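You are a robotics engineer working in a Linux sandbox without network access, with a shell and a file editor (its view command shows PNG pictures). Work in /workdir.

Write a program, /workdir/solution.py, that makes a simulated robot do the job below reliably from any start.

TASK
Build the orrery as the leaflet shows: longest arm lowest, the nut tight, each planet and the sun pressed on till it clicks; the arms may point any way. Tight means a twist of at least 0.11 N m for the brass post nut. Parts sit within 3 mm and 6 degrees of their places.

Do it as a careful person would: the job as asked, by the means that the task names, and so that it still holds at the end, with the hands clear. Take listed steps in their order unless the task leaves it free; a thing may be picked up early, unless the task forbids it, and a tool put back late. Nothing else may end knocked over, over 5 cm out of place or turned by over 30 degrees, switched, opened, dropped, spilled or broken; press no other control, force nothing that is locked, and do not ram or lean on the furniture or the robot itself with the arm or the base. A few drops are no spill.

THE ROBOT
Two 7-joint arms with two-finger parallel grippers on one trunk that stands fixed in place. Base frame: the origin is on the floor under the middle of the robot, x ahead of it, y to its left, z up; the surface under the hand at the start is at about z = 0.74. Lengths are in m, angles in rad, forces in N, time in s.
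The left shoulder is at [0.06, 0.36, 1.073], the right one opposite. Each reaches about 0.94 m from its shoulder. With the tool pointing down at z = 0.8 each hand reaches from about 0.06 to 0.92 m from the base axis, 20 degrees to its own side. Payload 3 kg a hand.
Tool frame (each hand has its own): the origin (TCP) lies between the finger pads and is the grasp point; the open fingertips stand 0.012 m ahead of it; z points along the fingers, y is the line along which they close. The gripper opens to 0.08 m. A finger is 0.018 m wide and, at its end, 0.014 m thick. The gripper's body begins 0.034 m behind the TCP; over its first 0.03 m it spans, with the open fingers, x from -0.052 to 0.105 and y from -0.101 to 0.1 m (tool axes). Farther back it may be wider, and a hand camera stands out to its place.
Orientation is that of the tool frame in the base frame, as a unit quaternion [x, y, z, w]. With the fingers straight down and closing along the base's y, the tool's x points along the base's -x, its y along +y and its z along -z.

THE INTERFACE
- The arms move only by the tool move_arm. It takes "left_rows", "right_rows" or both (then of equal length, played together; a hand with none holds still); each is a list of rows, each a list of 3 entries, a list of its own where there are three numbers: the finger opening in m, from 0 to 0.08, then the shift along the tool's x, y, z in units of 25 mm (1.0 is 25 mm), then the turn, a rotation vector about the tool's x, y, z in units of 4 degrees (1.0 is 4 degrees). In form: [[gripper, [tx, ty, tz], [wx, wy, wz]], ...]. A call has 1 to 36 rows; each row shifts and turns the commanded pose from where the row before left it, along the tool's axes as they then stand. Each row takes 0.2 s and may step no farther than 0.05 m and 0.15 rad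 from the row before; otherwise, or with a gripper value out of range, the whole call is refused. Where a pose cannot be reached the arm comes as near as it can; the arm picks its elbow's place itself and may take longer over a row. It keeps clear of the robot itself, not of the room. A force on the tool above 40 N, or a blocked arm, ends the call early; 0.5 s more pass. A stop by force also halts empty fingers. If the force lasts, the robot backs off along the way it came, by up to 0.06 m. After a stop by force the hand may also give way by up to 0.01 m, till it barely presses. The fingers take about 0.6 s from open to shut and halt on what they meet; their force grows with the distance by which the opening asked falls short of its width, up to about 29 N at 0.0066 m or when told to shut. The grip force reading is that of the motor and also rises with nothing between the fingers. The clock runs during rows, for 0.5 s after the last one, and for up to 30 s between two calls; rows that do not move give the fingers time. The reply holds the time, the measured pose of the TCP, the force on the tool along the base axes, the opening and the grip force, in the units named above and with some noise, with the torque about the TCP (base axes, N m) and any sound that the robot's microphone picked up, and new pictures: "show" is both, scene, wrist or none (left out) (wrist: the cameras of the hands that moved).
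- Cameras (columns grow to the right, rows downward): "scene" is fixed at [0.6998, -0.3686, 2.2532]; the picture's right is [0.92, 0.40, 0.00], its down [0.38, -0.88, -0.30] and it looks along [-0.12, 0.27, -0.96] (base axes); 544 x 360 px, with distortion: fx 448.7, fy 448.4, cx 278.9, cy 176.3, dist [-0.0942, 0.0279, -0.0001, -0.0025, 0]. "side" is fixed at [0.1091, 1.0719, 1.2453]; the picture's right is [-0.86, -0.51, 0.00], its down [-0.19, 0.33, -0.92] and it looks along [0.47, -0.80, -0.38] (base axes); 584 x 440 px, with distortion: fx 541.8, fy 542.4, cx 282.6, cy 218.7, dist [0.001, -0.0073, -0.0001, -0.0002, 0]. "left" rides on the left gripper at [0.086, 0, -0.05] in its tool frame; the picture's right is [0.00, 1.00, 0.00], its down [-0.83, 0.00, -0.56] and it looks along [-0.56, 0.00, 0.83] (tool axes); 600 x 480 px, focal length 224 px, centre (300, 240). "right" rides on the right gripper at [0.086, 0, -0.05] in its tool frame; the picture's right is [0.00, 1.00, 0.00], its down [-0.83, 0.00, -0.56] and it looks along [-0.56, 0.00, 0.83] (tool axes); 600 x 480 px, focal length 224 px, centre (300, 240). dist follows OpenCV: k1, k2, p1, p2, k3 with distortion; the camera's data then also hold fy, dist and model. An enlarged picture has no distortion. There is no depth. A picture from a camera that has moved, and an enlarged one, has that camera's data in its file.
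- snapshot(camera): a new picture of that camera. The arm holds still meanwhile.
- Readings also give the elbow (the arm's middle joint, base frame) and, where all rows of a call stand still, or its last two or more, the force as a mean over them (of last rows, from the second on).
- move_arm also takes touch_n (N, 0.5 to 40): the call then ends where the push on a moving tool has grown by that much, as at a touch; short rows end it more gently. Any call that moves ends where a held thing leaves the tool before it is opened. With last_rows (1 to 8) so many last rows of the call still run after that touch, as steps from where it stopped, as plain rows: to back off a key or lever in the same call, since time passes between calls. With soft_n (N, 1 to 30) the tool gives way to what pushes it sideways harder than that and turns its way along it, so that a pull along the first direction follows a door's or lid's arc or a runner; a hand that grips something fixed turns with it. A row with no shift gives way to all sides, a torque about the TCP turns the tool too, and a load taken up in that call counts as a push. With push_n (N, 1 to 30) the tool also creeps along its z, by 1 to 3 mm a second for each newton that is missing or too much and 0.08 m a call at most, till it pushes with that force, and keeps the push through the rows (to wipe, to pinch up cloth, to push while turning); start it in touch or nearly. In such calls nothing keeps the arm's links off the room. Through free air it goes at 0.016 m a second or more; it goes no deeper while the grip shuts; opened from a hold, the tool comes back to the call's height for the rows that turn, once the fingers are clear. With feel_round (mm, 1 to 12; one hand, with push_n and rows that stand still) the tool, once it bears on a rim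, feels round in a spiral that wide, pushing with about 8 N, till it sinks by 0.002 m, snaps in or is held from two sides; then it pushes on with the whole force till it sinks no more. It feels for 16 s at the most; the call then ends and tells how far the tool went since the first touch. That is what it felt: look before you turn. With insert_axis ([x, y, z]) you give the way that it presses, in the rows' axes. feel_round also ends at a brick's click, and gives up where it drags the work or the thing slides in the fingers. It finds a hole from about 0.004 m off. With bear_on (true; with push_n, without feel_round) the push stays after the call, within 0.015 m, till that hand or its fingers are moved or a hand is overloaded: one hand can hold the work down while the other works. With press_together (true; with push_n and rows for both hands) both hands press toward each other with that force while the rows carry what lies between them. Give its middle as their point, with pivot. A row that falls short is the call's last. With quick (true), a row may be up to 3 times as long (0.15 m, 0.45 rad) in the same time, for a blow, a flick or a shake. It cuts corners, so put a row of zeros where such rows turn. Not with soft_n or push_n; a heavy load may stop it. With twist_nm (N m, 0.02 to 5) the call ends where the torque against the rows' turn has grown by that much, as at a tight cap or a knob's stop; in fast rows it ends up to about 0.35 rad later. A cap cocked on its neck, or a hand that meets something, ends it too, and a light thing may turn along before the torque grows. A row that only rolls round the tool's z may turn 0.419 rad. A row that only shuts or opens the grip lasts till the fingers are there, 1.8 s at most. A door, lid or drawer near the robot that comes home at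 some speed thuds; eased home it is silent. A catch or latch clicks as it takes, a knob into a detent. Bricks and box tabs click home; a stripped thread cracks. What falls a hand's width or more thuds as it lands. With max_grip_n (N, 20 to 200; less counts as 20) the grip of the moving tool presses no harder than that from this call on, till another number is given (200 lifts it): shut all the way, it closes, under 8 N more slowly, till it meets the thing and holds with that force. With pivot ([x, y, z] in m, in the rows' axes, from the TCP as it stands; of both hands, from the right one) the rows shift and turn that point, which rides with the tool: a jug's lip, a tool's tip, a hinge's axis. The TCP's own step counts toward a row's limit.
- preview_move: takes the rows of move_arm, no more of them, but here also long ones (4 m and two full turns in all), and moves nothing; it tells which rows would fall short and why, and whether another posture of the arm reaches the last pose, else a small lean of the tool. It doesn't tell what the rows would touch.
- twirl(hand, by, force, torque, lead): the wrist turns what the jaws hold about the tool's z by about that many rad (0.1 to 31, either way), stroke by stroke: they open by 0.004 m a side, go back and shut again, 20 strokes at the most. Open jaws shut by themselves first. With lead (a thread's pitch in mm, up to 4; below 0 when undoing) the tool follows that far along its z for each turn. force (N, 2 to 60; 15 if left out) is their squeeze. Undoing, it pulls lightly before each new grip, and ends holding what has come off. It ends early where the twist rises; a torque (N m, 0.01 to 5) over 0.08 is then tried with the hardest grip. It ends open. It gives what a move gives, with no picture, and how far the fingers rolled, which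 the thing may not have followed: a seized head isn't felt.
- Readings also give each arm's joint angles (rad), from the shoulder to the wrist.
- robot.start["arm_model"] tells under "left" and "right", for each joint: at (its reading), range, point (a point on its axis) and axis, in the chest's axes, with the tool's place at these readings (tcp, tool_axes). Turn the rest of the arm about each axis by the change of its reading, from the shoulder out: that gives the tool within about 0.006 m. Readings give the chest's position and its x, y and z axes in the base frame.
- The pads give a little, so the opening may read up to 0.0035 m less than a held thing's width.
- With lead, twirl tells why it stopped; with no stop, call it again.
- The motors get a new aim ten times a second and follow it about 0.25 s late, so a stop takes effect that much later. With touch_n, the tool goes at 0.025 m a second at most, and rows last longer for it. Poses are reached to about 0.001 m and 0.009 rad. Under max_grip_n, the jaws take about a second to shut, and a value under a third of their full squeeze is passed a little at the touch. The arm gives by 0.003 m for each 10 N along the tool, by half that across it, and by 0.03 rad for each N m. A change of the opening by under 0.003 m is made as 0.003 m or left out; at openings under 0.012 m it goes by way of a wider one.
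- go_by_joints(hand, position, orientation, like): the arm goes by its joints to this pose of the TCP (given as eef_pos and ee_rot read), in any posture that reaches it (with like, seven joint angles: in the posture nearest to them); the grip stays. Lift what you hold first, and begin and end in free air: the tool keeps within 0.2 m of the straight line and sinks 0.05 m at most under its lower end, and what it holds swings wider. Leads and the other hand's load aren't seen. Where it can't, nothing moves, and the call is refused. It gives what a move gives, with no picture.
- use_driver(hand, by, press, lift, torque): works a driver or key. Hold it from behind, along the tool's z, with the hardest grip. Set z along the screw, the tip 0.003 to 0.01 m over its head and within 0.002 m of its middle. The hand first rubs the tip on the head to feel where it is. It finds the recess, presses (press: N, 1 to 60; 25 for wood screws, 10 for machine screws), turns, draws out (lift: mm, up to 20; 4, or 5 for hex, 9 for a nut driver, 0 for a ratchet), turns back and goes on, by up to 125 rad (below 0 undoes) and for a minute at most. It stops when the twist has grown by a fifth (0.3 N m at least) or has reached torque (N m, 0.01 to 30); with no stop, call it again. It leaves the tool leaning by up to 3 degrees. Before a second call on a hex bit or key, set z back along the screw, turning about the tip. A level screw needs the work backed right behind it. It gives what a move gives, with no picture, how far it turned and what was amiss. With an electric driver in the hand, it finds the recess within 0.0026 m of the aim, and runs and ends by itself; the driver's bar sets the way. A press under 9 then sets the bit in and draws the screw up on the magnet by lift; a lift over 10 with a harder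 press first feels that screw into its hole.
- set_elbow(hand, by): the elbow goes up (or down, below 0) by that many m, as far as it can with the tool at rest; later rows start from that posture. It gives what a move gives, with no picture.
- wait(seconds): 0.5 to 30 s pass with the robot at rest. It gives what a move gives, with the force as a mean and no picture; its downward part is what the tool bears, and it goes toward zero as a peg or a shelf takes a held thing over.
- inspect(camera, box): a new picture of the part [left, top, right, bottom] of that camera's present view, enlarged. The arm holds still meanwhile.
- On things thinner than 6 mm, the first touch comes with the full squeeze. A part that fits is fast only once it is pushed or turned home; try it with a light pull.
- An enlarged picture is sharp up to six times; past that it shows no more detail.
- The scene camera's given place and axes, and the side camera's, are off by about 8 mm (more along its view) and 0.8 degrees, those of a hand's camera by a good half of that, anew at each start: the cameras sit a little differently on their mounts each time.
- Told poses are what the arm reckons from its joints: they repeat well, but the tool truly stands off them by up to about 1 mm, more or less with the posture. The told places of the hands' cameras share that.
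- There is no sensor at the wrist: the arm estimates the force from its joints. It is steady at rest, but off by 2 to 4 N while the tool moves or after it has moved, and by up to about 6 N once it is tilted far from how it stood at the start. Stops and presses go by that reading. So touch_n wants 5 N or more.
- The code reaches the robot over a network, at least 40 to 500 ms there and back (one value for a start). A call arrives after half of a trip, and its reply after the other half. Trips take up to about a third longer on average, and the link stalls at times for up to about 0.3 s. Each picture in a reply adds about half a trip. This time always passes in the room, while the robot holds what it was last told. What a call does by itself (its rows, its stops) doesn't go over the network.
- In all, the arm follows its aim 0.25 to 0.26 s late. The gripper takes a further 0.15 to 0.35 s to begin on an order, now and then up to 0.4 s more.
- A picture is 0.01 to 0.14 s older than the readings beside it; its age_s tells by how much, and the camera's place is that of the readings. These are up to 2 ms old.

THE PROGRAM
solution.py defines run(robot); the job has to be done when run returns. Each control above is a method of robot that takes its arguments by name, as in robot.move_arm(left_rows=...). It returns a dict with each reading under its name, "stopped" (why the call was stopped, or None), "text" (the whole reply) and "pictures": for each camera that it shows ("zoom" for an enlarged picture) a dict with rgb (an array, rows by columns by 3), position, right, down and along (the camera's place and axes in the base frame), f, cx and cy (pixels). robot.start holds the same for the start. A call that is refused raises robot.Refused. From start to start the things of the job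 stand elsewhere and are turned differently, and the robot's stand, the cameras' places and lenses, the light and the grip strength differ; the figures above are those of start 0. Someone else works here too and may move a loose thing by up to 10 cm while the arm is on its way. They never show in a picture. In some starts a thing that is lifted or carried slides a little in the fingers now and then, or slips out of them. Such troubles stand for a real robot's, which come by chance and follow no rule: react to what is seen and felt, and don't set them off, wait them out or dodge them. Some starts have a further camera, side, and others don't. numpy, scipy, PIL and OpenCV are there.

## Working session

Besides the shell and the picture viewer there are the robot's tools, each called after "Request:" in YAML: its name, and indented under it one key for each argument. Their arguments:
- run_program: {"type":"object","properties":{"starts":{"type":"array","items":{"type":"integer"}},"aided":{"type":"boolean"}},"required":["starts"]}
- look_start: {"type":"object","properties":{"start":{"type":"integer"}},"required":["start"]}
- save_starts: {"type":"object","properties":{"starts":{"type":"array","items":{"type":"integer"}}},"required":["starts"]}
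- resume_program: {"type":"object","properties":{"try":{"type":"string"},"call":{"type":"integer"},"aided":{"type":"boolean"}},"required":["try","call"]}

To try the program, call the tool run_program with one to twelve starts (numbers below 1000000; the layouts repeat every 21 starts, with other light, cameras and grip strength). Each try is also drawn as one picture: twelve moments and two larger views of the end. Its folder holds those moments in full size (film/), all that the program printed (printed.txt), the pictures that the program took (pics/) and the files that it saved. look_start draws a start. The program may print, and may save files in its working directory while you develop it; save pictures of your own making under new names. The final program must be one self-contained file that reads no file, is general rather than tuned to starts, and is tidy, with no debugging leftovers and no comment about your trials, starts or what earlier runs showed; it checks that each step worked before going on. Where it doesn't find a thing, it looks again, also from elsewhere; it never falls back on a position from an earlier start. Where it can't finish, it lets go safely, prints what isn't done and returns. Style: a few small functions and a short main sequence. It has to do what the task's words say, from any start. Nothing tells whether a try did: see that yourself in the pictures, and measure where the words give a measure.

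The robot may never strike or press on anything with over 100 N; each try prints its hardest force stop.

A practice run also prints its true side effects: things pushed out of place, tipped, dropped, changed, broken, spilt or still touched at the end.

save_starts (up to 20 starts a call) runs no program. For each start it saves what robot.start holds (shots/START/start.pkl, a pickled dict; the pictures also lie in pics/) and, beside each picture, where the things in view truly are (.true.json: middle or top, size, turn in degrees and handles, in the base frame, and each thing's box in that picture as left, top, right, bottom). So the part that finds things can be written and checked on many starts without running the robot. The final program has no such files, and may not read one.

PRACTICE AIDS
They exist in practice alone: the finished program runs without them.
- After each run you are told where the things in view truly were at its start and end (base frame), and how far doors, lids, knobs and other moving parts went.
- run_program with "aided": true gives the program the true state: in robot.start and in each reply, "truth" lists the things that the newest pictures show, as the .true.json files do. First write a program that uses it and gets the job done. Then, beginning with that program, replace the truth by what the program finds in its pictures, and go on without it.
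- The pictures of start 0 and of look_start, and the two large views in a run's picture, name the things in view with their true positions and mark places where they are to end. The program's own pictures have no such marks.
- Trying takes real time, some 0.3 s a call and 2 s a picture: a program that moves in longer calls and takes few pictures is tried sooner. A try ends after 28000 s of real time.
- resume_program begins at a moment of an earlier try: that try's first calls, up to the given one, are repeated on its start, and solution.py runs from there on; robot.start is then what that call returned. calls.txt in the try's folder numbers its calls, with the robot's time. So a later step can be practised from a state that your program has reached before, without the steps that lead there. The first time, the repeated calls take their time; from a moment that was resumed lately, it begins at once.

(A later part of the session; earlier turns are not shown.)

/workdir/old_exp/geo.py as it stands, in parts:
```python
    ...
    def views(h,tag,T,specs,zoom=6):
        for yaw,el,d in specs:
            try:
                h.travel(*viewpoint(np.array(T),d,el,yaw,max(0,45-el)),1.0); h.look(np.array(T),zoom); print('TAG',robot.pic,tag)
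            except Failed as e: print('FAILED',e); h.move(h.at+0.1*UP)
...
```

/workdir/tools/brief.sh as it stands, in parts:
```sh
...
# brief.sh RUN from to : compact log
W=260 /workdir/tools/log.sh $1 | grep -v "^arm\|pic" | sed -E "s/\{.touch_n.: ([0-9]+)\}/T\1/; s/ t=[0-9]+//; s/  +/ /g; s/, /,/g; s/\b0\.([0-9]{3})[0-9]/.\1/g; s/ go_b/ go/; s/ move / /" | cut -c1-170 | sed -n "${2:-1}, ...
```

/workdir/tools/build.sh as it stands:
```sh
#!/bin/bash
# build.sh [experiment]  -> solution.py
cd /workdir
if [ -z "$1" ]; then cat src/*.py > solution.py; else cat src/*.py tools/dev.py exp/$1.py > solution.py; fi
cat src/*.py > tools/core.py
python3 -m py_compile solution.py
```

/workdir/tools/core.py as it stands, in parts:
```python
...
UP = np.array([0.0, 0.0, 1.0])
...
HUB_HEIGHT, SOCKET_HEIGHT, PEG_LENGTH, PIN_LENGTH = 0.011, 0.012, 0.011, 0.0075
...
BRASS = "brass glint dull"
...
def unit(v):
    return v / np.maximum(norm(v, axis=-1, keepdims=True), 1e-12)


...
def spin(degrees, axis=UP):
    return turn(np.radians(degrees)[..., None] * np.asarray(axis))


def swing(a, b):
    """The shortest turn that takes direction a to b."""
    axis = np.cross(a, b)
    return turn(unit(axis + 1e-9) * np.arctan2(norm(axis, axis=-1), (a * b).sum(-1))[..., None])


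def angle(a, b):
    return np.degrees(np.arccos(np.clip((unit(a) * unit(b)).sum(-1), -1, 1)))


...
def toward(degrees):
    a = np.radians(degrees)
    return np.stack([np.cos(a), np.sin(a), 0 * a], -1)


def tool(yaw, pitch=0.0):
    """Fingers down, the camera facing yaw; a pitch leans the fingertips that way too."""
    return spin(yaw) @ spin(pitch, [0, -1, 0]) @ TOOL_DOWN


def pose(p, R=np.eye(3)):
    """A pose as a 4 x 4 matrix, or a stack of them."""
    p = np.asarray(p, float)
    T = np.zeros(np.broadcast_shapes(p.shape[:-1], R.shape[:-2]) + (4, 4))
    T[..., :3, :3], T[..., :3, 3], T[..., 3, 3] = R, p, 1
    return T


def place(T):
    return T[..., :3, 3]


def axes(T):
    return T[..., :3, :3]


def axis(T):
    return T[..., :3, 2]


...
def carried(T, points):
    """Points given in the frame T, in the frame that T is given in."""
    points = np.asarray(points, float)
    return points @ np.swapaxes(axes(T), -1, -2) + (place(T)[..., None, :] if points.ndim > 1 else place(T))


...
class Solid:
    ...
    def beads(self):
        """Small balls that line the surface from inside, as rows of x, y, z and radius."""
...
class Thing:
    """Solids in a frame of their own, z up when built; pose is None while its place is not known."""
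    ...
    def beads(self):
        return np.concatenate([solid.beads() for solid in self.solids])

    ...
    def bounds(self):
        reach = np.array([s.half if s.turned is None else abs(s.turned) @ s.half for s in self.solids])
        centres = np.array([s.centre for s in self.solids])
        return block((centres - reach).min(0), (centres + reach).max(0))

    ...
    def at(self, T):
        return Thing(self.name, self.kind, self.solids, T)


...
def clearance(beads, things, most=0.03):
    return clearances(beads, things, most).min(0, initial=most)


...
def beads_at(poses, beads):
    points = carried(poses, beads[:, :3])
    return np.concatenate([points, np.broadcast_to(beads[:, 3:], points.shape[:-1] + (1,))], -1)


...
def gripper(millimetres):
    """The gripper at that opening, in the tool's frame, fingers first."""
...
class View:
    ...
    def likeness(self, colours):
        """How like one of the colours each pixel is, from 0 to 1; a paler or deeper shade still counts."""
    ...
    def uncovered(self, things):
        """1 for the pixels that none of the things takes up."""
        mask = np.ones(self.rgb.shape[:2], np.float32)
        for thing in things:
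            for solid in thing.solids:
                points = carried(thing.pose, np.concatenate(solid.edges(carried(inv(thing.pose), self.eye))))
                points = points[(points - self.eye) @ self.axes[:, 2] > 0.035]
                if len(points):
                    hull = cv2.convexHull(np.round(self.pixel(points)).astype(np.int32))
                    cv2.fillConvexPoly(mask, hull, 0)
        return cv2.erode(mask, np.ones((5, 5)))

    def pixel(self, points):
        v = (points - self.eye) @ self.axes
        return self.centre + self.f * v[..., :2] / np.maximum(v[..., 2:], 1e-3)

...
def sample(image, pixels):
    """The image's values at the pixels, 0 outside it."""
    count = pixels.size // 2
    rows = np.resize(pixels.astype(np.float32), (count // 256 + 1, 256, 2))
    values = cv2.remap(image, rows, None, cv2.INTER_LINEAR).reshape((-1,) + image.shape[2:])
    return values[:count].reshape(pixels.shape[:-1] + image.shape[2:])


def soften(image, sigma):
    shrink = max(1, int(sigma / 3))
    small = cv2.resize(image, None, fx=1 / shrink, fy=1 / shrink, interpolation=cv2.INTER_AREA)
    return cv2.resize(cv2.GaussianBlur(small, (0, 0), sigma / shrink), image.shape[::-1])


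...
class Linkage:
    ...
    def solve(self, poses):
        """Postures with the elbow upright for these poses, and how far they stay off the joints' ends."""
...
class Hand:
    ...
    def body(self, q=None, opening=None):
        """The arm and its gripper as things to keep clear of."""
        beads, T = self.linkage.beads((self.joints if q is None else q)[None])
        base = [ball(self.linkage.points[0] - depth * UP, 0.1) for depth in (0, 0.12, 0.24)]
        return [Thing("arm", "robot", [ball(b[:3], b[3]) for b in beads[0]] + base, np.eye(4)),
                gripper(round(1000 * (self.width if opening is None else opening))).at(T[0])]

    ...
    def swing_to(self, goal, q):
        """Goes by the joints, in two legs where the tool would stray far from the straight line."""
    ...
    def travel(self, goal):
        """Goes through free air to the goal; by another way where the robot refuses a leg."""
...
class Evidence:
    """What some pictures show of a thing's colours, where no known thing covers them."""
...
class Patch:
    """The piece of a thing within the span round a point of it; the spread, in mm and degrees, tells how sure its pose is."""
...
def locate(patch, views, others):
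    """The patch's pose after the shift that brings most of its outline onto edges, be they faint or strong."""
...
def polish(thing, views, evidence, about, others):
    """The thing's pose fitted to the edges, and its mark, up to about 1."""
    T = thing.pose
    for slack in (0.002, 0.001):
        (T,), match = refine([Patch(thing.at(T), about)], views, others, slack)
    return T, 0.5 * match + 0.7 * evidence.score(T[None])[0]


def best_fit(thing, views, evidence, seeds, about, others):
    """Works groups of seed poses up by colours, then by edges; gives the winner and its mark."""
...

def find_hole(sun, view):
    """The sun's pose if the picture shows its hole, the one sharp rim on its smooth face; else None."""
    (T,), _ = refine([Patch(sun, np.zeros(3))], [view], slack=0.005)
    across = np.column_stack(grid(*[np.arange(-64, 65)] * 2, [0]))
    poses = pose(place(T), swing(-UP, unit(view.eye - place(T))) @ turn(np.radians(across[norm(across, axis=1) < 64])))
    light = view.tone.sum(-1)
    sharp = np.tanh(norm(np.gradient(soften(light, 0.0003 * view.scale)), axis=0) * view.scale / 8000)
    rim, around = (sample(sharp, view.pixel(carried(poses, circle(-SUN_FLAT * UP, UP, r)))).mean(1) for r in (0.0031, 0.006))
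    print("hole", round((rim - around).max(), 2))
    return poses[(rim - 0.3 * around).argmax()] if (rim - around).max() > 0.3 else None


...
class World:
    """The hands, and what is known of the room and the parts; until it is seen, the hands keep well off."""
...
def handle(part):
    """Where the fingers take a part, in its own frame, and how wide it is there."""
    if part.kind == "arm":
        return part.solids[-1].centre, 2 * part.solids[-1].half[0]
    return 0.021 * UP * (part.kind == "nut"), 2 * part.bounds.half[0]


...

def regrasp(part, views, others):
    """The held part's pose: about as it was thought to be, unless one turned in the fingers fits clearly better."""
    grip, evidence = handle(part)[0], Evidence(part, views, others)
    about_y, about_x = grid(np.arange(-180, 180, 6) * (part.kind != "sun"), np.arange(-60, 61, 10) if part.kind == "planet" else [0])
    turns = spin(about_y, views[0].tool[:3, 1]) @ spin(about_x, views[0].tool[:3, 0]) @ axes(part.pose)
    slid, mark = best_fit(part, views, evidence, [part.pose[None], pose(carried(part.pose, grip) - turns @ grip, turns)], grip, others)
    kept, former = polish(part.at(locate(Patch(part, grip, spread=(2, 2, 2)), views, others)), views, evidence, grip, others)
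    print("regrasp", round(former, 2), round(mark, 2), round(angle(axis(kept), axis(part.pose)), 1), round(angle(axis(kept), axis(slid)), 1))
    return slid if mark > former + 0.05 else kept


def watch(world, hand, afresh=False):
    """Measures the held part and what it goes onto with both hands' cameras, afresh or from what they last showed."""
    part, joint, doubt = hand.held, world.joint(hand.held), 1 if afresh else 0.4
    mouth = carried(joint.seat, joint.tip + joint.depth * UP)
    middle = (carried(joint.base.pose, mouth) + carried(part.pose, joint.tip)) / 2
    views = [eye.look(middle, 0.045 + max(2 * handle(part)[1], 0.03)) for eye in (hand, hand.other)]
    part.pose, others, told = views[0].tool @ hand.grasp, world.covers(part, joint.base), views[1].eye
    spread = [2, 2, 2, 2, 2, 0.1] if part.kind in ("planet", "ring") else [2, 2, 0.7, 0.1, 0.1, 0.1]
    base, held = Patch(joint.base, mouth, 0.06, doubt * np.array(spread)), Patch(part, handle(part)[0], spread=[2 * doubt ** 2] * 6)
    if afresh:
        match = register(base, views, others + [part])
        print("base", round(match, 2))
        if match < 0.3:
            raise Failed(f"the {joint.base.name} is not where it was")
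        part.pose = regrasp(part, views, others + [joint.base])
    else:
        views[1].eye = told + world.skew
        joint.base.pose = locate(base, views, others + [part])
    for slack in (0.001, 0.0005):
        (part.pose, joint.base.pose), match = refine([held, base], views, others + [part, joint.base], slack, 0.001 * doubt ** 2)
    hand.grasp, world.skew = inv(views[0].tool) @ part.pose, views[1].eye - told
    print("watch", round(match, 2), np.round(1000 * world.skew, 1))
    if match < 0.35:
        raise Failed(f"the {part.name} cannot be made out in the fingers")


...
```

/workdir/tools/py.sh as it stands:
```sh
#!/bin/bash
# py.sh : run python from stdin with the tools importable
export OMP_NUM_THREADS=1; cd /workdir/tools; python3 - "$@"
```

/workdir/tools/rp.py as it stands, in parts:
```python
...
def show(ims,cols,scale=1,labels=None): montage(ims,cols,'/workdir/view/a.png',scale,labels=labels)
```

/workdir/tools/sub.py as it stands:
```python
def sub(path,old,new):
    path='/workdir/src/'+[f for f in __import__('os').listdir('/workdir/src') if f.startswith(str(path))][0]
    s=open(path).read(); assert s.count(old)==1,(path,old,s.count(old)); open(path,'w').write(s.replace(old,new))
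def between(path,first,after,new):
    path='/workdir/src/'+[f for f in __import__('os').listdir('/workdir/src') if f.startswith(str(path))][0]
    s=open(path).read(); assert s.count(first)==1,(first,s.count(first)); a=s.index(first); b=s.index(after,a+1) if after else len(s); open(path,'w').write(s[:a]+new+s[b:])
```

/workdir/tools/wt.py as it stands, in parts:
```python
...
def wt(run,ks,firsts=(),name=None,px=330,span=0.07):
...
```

View /workdir/view/a.png

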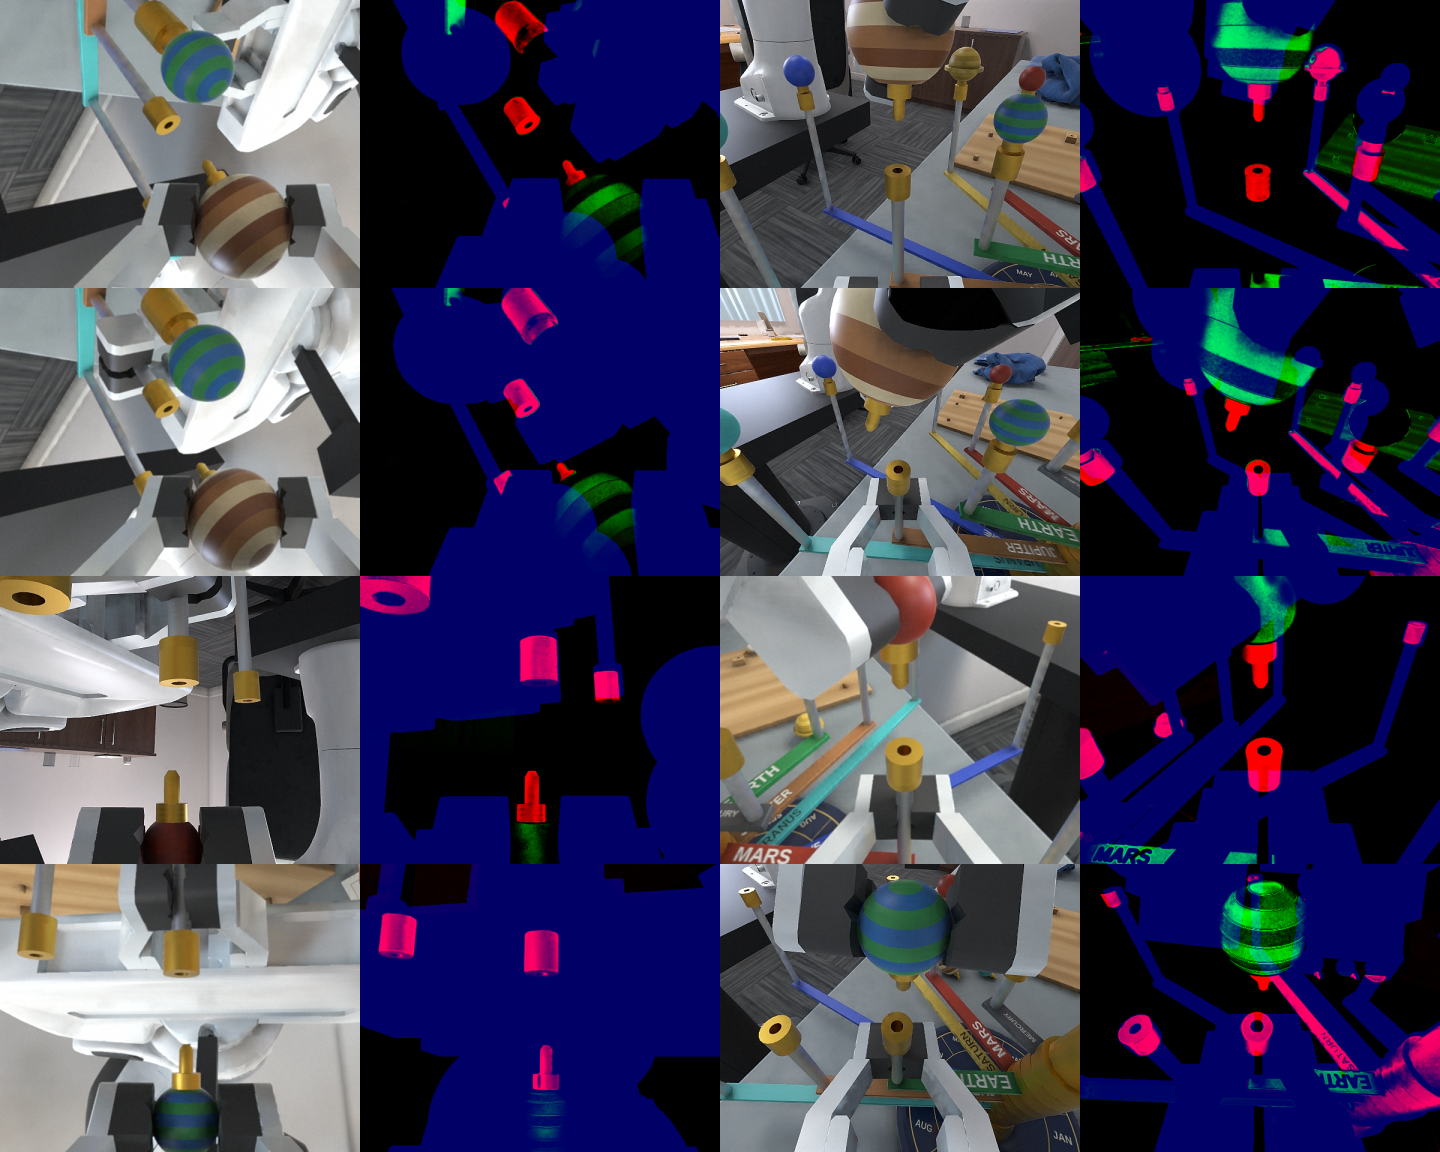

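```bash
cd /workdir && tools/py.sh <<'E'
from sub import *
sub(20,'''        """1 for the pixels that none of the things takes up."""
        mask = np.ones(self.rgb.shape[:2], np.float32)
''','''        """1 for the pixels that none of the things takes up; the robot counts only before the picture's point."""
        mask, far = np.ones(self.rgb.shape[:2], np.float32), norm(self.point - self.eye) + 0.01
''')
sub(20,'''                if len(points):
''','''                if len(points) and (thing not in self.blinds or norm(points - self.eye, axis=1).min() < far):
''')
sub(45,'def find_hole(','''def find_peg(planet, views, others):
    """The planet's pose, turned about its middle till its peg lies on the brass that the pictures show beside it."""
    ball = Thing(planet.name, "ball", planet.solids[:1], planet.pose)
    centre, radius = place(locate(Patch(ball, np.zeros(3), spread=(2, 2, 2)), views, others)), ball.solids[0].half[0]
    k = np.arange(20000)
    ways = toward(137.508 * k) * np.sqrt(1 - (k[:, None] / 1e4 - 1) ** 2) + (k[:, None] / 1e4 - 1) * UP
    points = centre - ways[:, None] * (radius + np.append(np.linspace(0.001, PEG_LENGTH - 0.001, 8), PEG_LENGTH + 0.0015))[:, None]
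    scores = -angle(ways, axis(planet.pose)) / 150
    for view in views:
        brass = (soften(view.likeness(BRASS), 0.0009 * view.scale) - 0.35) * view.uncovered([*view.blinds, *others])
        beside = norm(np.cross(unit(points - view.eye), centre - view.eye), axis=-1) > planet.bounds.half[0] + 0.0005
        scores += (sample(brass, view.pixel(points)) * beside) @ np.append(np.ones(8), -2)
    print("peg", round(scores.max(), 1), round(angle(ways[scores.argmax()], axis(planet.pose)), 1), np.round(1000 * (centre - place(planet.pose)), 1))
    turned = planet.at(pose(centre, swing(axis(planet.pose), ways[scores.argmax()]) @ axes(planet.pose)))
    tip = -(radius + PEG_LENGTH) * UP
    miss = carried(locate(Patch(turned, tip, PEG_LENGTH, (0.7, 0.7, 0.7)), views, others), tip) - centre
    return pose(centre, swing(axis(planet.pose), -unit(miss)) @ axes(planet.pose))


def find_hole(''')
between(70,'def regrasp(','def watch(','''def find_held(part, views, others):
    """The held part's pose: about as it was thought to be, unless one turned in the fingers fits clearly better."""
    if part.kind == "planet":
        return find_peg(part, views, others)
    grip, evidence = handle(part)[0], Evidence(part, views, others)
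    turns = spin(np.arange(-180, 180, 6) * (part.kind != "sun"), views[0].tool[:3, 1]) @ axes(part.pose)
    slid, mark = best_fit(part, views, evidence, [part.pose[None], pose(carried(part.pose, grip) - turns @ grip, turns)], grip, others)
    kept, former = polish(part.at(locate(Patch(part, grip, spread=(2, 2, 2)), views, others)), views, evidence, grip, others)
    print("regrasp", round(former, 2), round(mark, 2), round(angle(axis(kept), axis(part.pose)), 1), round(angle(axis(kept), axis(slid)), 1))
    return slid if mark > former + 0.05 else kept


''')
sub(70,'part.pose = regrasp(','part.pose = find_held(')
E
tools/build.sh; tools/py.sh <<'E' | grep -v "^watch"
from wt import *
ims=wt('50_1',[4,16,18,24,26],[4,18,24],px=300,span=0.05)+wt('48_1',[6,18,22,37],[6,18,22,37],px=300,span=0.05)
show(ims,6,.9)
E
```

```text
4 jupiter base 0.97
peg 5.4 8.4 [-1.4 -2.3 -1.2]
    miss [ 2.23  2.08 22.6 ] 7.1 eye [1.1 0.1 2.1] grasp [-1.3  0.   1.4] 7.1 0.5s
16 jupiter watch 0.76 [1.1 0.  2.3]
    miss [ 2.53 -1.42  2.51] 7.6 eye [1.1 0.  2.3] grasp [-0.3 -0.2 -0.1] 0.2 0.2s
18 jupiter base 0.93
peg 5.7 3.3 [-1.  -1.6 -1. ]
    miss [ 2.97 -2.66 20.79] 8.3 eye [ 1.  -0.6  2.4] grasp [-0.5  0.2  0.4] 1.4 0.5s
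24 jupiter base 0.94
peg 7.0 11.3 [-0.9 -0.4 -0.7]
    miss [ 7.94 -6.09 24.58] 21.6 eye [ 0.7 -0.5  2.4] grasp [-0.4  0.  -0.2] 11.6 0.5s
26 jupiter watch 0.81 [ 0.8 -0.4  2.5]
    miss [11.13 -7.72  5.54] 29.3 eye [ 0.8 -0.4  2.5] grasp [0.2 0.  0. ] 0.3 0.2s
6 mars base 0.92
peg 8.1 1.5 [-1.6  2.3  0.4]
    miss [ 0.72 -2.07 23.92] 1.3 eye [-0.2  1.8  0.9] grasp [-3.3  0.1  2.2] 0.4 0.5s
18 earth base 0.91
peg 5.4 1.4 [ 1.9 -3.7 -0.4]
    miss [-0.43  2.03 20.9 ] 2.9 eye [1.7 0.8 2.2] grasp [-1.1  0.1  2.2] 2.3 0.5s
22 earth base 0.88
peg 4.8 3.9 [0. 0. 0.]
    miss [-18.1    6.84  38.27] 68.2 eye [1.4 1.3 1. ] grasp [-0.4 -0.1  0.2] 1.3 0.5s
37 earth base 0.91
peg 4.8 2.6 [ 1.1 -1.1  1. ]
    miss [-0.62  0.95 20.79] 12.9 eye [2.7 1.  1.9] grasp [-1.7 -0.   0.6] 2.4 0.5s
```

View /workdir/view/a.png

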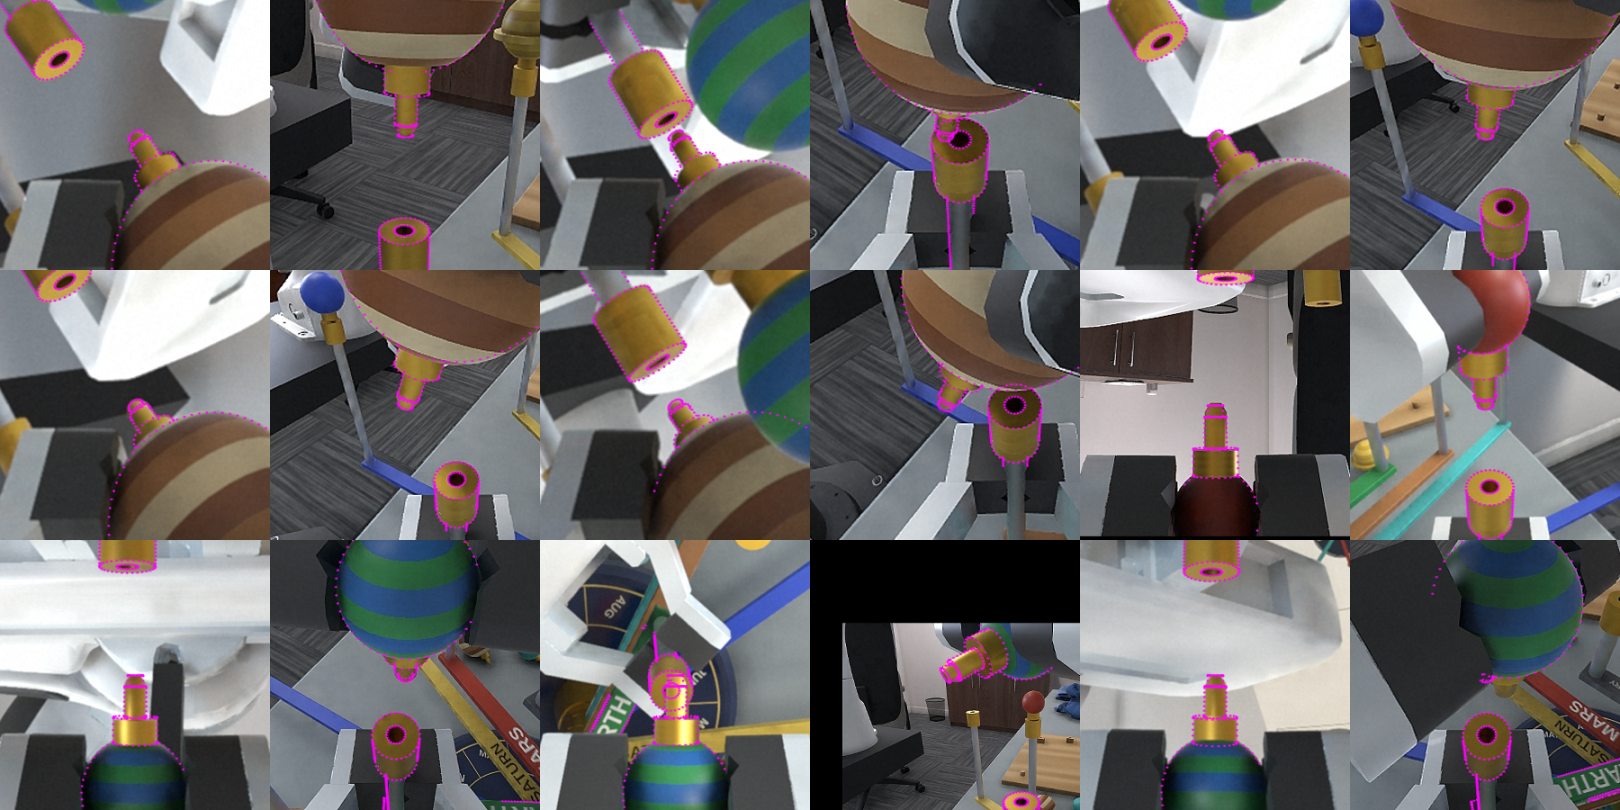

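```bash
cd /workdir && grep -n "^#10[2-7][0-9] \|Trying" runs/050_start1/printed.txt | grep -v "pic\|move" | sed -E 's/^[0-9]+://; s/ t=[0-9]+//; s/F \[.*//; s/it found no way there; nothing moved//' | cut -c1-90 | head -50; grep -n "go_by_joints" runs/050_start1/calls.txt | sed -n 1,3p | cut -c1-400
```

```text
Trying again: the jupiter did not click.
#1035 L go_b  [0.4856, 0.0656, 0.9788] y-125 p33 
#1036 L go_b  [0.6309, 0.4903, 0.9796] y-80 p33 
#1037 L go_b  [0.6306, 0.4911, 0.8905] y-80 p33 
#1038 R go_b  [0.5089, 0.0262, 0.9451] y-60 p-89 
#1039 R go_b  [0.5458, 0.1161, 1.0657] y-0 p10 
#1042 R go_b  [0.4975, 0.0192, 0.9422] y-75 p-90 
#1043 R go_b  [0.4972, 0.0194, 0.8522] y-75 p-90 
#1045 L go_b  [0.4784, 0.0654, 1.0279] y-158 p-22 
#1047 L go_b  [0.4785, 0.0657, 0.9777] y-158 p-22 
#1049 L go_b  [0.4433, 0.0048, 0.9473] y-158 p-21 
Trying again: the left arm does not go to [0.479 0.065 0.938].
#1052 L go_b  [0.4424, 0.0054, 0.987] y-158 p-22 
#1053 L go_b  [0.6304, 0.491, 0.9798] y112 p-22 
#1054 L go_b  [0.6307, 0.4908, 0.8901] y112 p-21 
#1055 R go_b  [0.4974, 0.019, 1.0029] y-75 p-90 
#1056 R go_b  [0.561, 0.1564, 1.0648] y-45 p10 
#1059 R go_b  [0.4933, 0.0723, 0.9762] y-40 p-41 
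#1060 R go_b  [0.5104, 0.0253, 1.0069] y-60 p-89 
#1061 R go_b  [0.5106, 0.025, 0.8565] y-60 p-89 
#1064 L go_b  [0.6305, 0.4916, 0.9304] y112 p-21 
#1066 L go_b  [0.4726, 0.2799, 1.0806] y-20 p-0 
#1068 L go_b  [0.4815, 0.0675, 0.9812] y-158 p-20 
Trying again: the left arm does not go to [0.482 0.068 0.941].
#1071 L go_b  [0.4727, 0.2795, 1.08] y-20 p-0 
#1072 L go_b  [0.6302, 0.491, 0.9299] y113 p-19 
#1073 L go_b  [0.6311, 0.4911, 0.8912] y112 p-19 
#1074 R go_b  [0.5098, 0.0254, 1.0072] y-60 p-89 
#1075 R go_b  [0.4936, 0.0712, 0.9761] y-40 p-42 
#1076 R go_b  [0.5613, 0.1561, 1.0656] y-45 p10 
#1078 R go_b  [0.3399, -0.3801, 1.1199] y-0 p0 
#1079 L go_b  [0.5795, -0.1219, 1.0607] y15 p34 
Trying again: the jupiter has turned too far in the fingers.
1:1 2.4 s go_by_joints
2:2 4.5 s go_by_joints
5:5 8.7 s go_by_joints
```

```bash
cd /workdir && cat > exp/margin.py <<'E'
def go(robot):
    w=World(robot); w.unseen=[]; L,R=w.hands; rng=np.random.default_rng(1)
    for h in w.hands: h.travel(h.home)
    R.grip(0.015); L.grip(0.02)
    H=pose([0.45,0.0,1.0],tool(-60,-90)); R.travel(H)
    def gap(T):
        q,room=L.linkage.solve(T[None]); links,P=L.linkage.beads(q); b=beads_at(P,gripper(20).beads); B=R.body()
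        return q[0],room[0],[round(1000*x) for x in (clearance(b,B[1:],.1)[0],clearance(b,B[:1],.1)[0],clearance(links,B[1:],.1)[0],clearance(links,B[:1],.1)[0])]
    n=0
    while n<12:
        Rm=tool(rng.uniform(-200,-20),rng.uniform(-25,45))@spin(rng.uniform(-20,20),[1,0,0]); d=rng.uniform(-0.02,0.05)
        Ts=[pose(place(H)+d*axis(H)+z*UP,Rm) for z in np.arange(0.22,0.0,-0.002)]; G=[gap(T) for T in Ts]
        g=np.array([min(x[2]) for x in G]); room=np.array([x[1] for x in G])
        if g[0]<45 or g.min()>3 or room[:np.argmax(g<=3)+1].min()<0.08: continue
        n+=1
        try: L.travel(Ts[0])
        except Failed as e: print('RES no',e); continue
        ks=[np.argmax(g<=m) for m in (40,30,24,18,13,8,3)]; out=[]
        for k in ks:
            try: L.swing_to(Ts[k],G[k][0]); out.append(f'{g[k]}ok')
            except NoWay: out.append(f'{G[k][2]}REF'); break
        step=inv(L.aim)@Ts[ks[-1]]; rows=[[0.02,(place(step)/0.025/10).tolist(),[0,0,0]]]*10
        print('RES',out,G[ks[-1]][2],robot.preview_move(left_rows=rows)['text'][:90])
        L.travel(Ts[0])
E
tools/build.sh margin
```

```text
(no output)
```

Request:
run_program:
  starts: [1]
  aided: true

```text
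start 1: the program ran to its end; ended at 176 s after 127 calls; force stops 0; side effects: none; picture: runs/051_start1/film.png
truly, at the start (base frame, m): orrery stand middle [0.602, 0.115, 0.811], turned 12.0 degrees; blue neptune arm middle [0.58, 0.342, 0.808], turned 0.0 degrees; teal uranus arm middle [0.568, -0.102, 0.802], turned 0.0 degrees; yellow saturn arm middle [0.655, 0.392, 0.796], turned 180.0 degrees; brown jupiter arm middle [0.909, -0.241, 0.78], turned -89.0 degrees; red mars arm middle [0.518, 0.442, 0.787], turned 0.0 degrees; green earth arm middle [0.608, -0.151, 0.781], turned -14.0 degrees; white venus arm middle [0.644, 0.283, 0.767], turned 163.0 degrees; grey mercury arm middle [0.45, -0.194, 0.771], turned -141.0 degrees; cream planet ring middle [0.723, -0.272, 0.76], turned -90.0 degrees; blue neptune ball middle [0.471, -0.346, 0.748], turned -21.0 degrees; teal uranus ball middle [0.574, 0.282, 0.749], turned -3.0 degrees; yellow saturn ball middle [0.537, -0.03, 0.758], turned 61.0 degrees; brown jupiter ball middle [0.525, 0.258, 0.753], turned -17.0 degrees; red mars ball middle [0.776, -0.012, 0.746], turned -163.0 degrees; green earth ball middle [0.49, 0.227, 0.747], turned 124.0 degrees
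truly, at the end (base frame, m): orrery stand middle [0.602, 0.115, 0.811], turned 12.0 degrees; blue neptune arm middle [0.58, 0.342, 0.808], turned 0.0 degrees; teal uranus arm middle [0.568, -0.102, 0.802], turned 0.0 degrees; yellow saturn arm middle [0.655, 0.392, 0.796], turned 180.0 degrees; brown jupiter arm middle [0.909, -0.241, 0.78], turned -89.0 degrees; red mars arm middle [0.518, 0.442, 0.787], turned 0.0 degrees; green earth arm middle [0.608, -0.151, 0.781], turned -14.0 degrees; white venus arm middle [0.644, 0.283, 0.767], turned 163.0 degrees; grey mercury arm middle [0.45, -0.194, 0.771], turned -141.0 degrees; cream planet ring middle [0.723, -0.272, 0.76], turned -90.0 degrees; blue neptune ball middle [0.471, -0.346, 0.748], turned -21.0 degrees; teal uranus ball middle [0.574, 0.282, 0.749], turned -3.0 degrees; yellow saturn ball middle [0.537, -0.03, 0.758], turned 61.0 degrees; brown jupiter ball middle [0.525, 0.258, 0.753], turned -17.0 degrees; red mars ball middle [0.776, -0.012, 0.746], turned -163.0 degrees; green earth ball middle [0.49, 0.227, 0.747], turned 124.0 degrees
51 p-5 F [-1, 2, 2] w 0.02  
#124 t=174 L go_b  [0.4372, 0.0215, 1.05] y-51 p-5 F [0, 2, 1] w 0.02  
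#125 REFUSED go_by_joints it found no way there; nothing moved
#126 preview_move {} ['every row is in reach']
RES ['39ok', '30ok', '23ok', '18ok', '13ok', '8ok', '[3, 100, 61, 79]REF'] [3, 100, 61, 79] every row is in reach
#127 t=176 L go_b  [0.4376, 0.0216, 1.2205] y-51 p-5 F [0, 1, 0] w 0.02
```

```bash
cd /workdir && grep "^RES\|FAILED" runs/051_start1/printed.txt | cut -c1-200
```

```text
RES ['39ok', '30ok', '24ok', '18ok', '12ok', '8ok', '[3, 33, 100, 80]REF'] [3, 33, 100, 80] every row is in reach
RES ['39ok', '30ok', '24ok', '18ok', '12ok', '8ok', '3ok'] [3, 43, 67, 29] every row is in reach
RES ['39ok', '30ok', '24ok', '18ok', '13ok', '8ok', '3ok'] [3, 59, 100, 100] every row is in reach
RES ['39ok', '30ok', '23ok', '18ok', '13ok', '7ok', '3ok'] [3, 48, 100, 100] every row is in reach
RES ['40ok', '30ok', '24ok', '18ok', '12ok', '8ok', '[2, 88, 99, 100]REF'] [2, 88, 99, 100] every row is in reach
RES ['40ok', '30ok', '24ok', '18ok', '13ok', '8ok', '3ok'] [3, 26, 100, 79] every row is in reach
RES ['40ok', '29ok', '24ok', '18ok', '12ok', '8ok', '[2, 100, 100, 100]REF'] [2, 100, 100, 100] every row is in reach
RES ['40ok', '29ok', '23ok', '17ok', '13ok', '7ok', '3ok'] [3, 53, 100, 100] every row is in reach
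RES ['39ok', '30ok', '23ok', '18ok', '13ok', '7ok', '3ok'] [3, 27, 100, 100] every row is in reach
RES ['40ok', '30ok', '24ok', '17ok', '13ok', '7ok', '[3, 100, 100, 100]REF'] [3, 100, 100, 100] every row is in reach
RES ['40ok', '29ok', '23ok', '18ok', '13ok', '7ok', '2ok'] [2, 61, 100, 76] every row is in reach
RES ['39ok', '30ok', '23ok', '18ok', '13ok', '8ok', '[3, 100, 61, 79]REF'] [3, 100, 61, 79] every row is in reach
```

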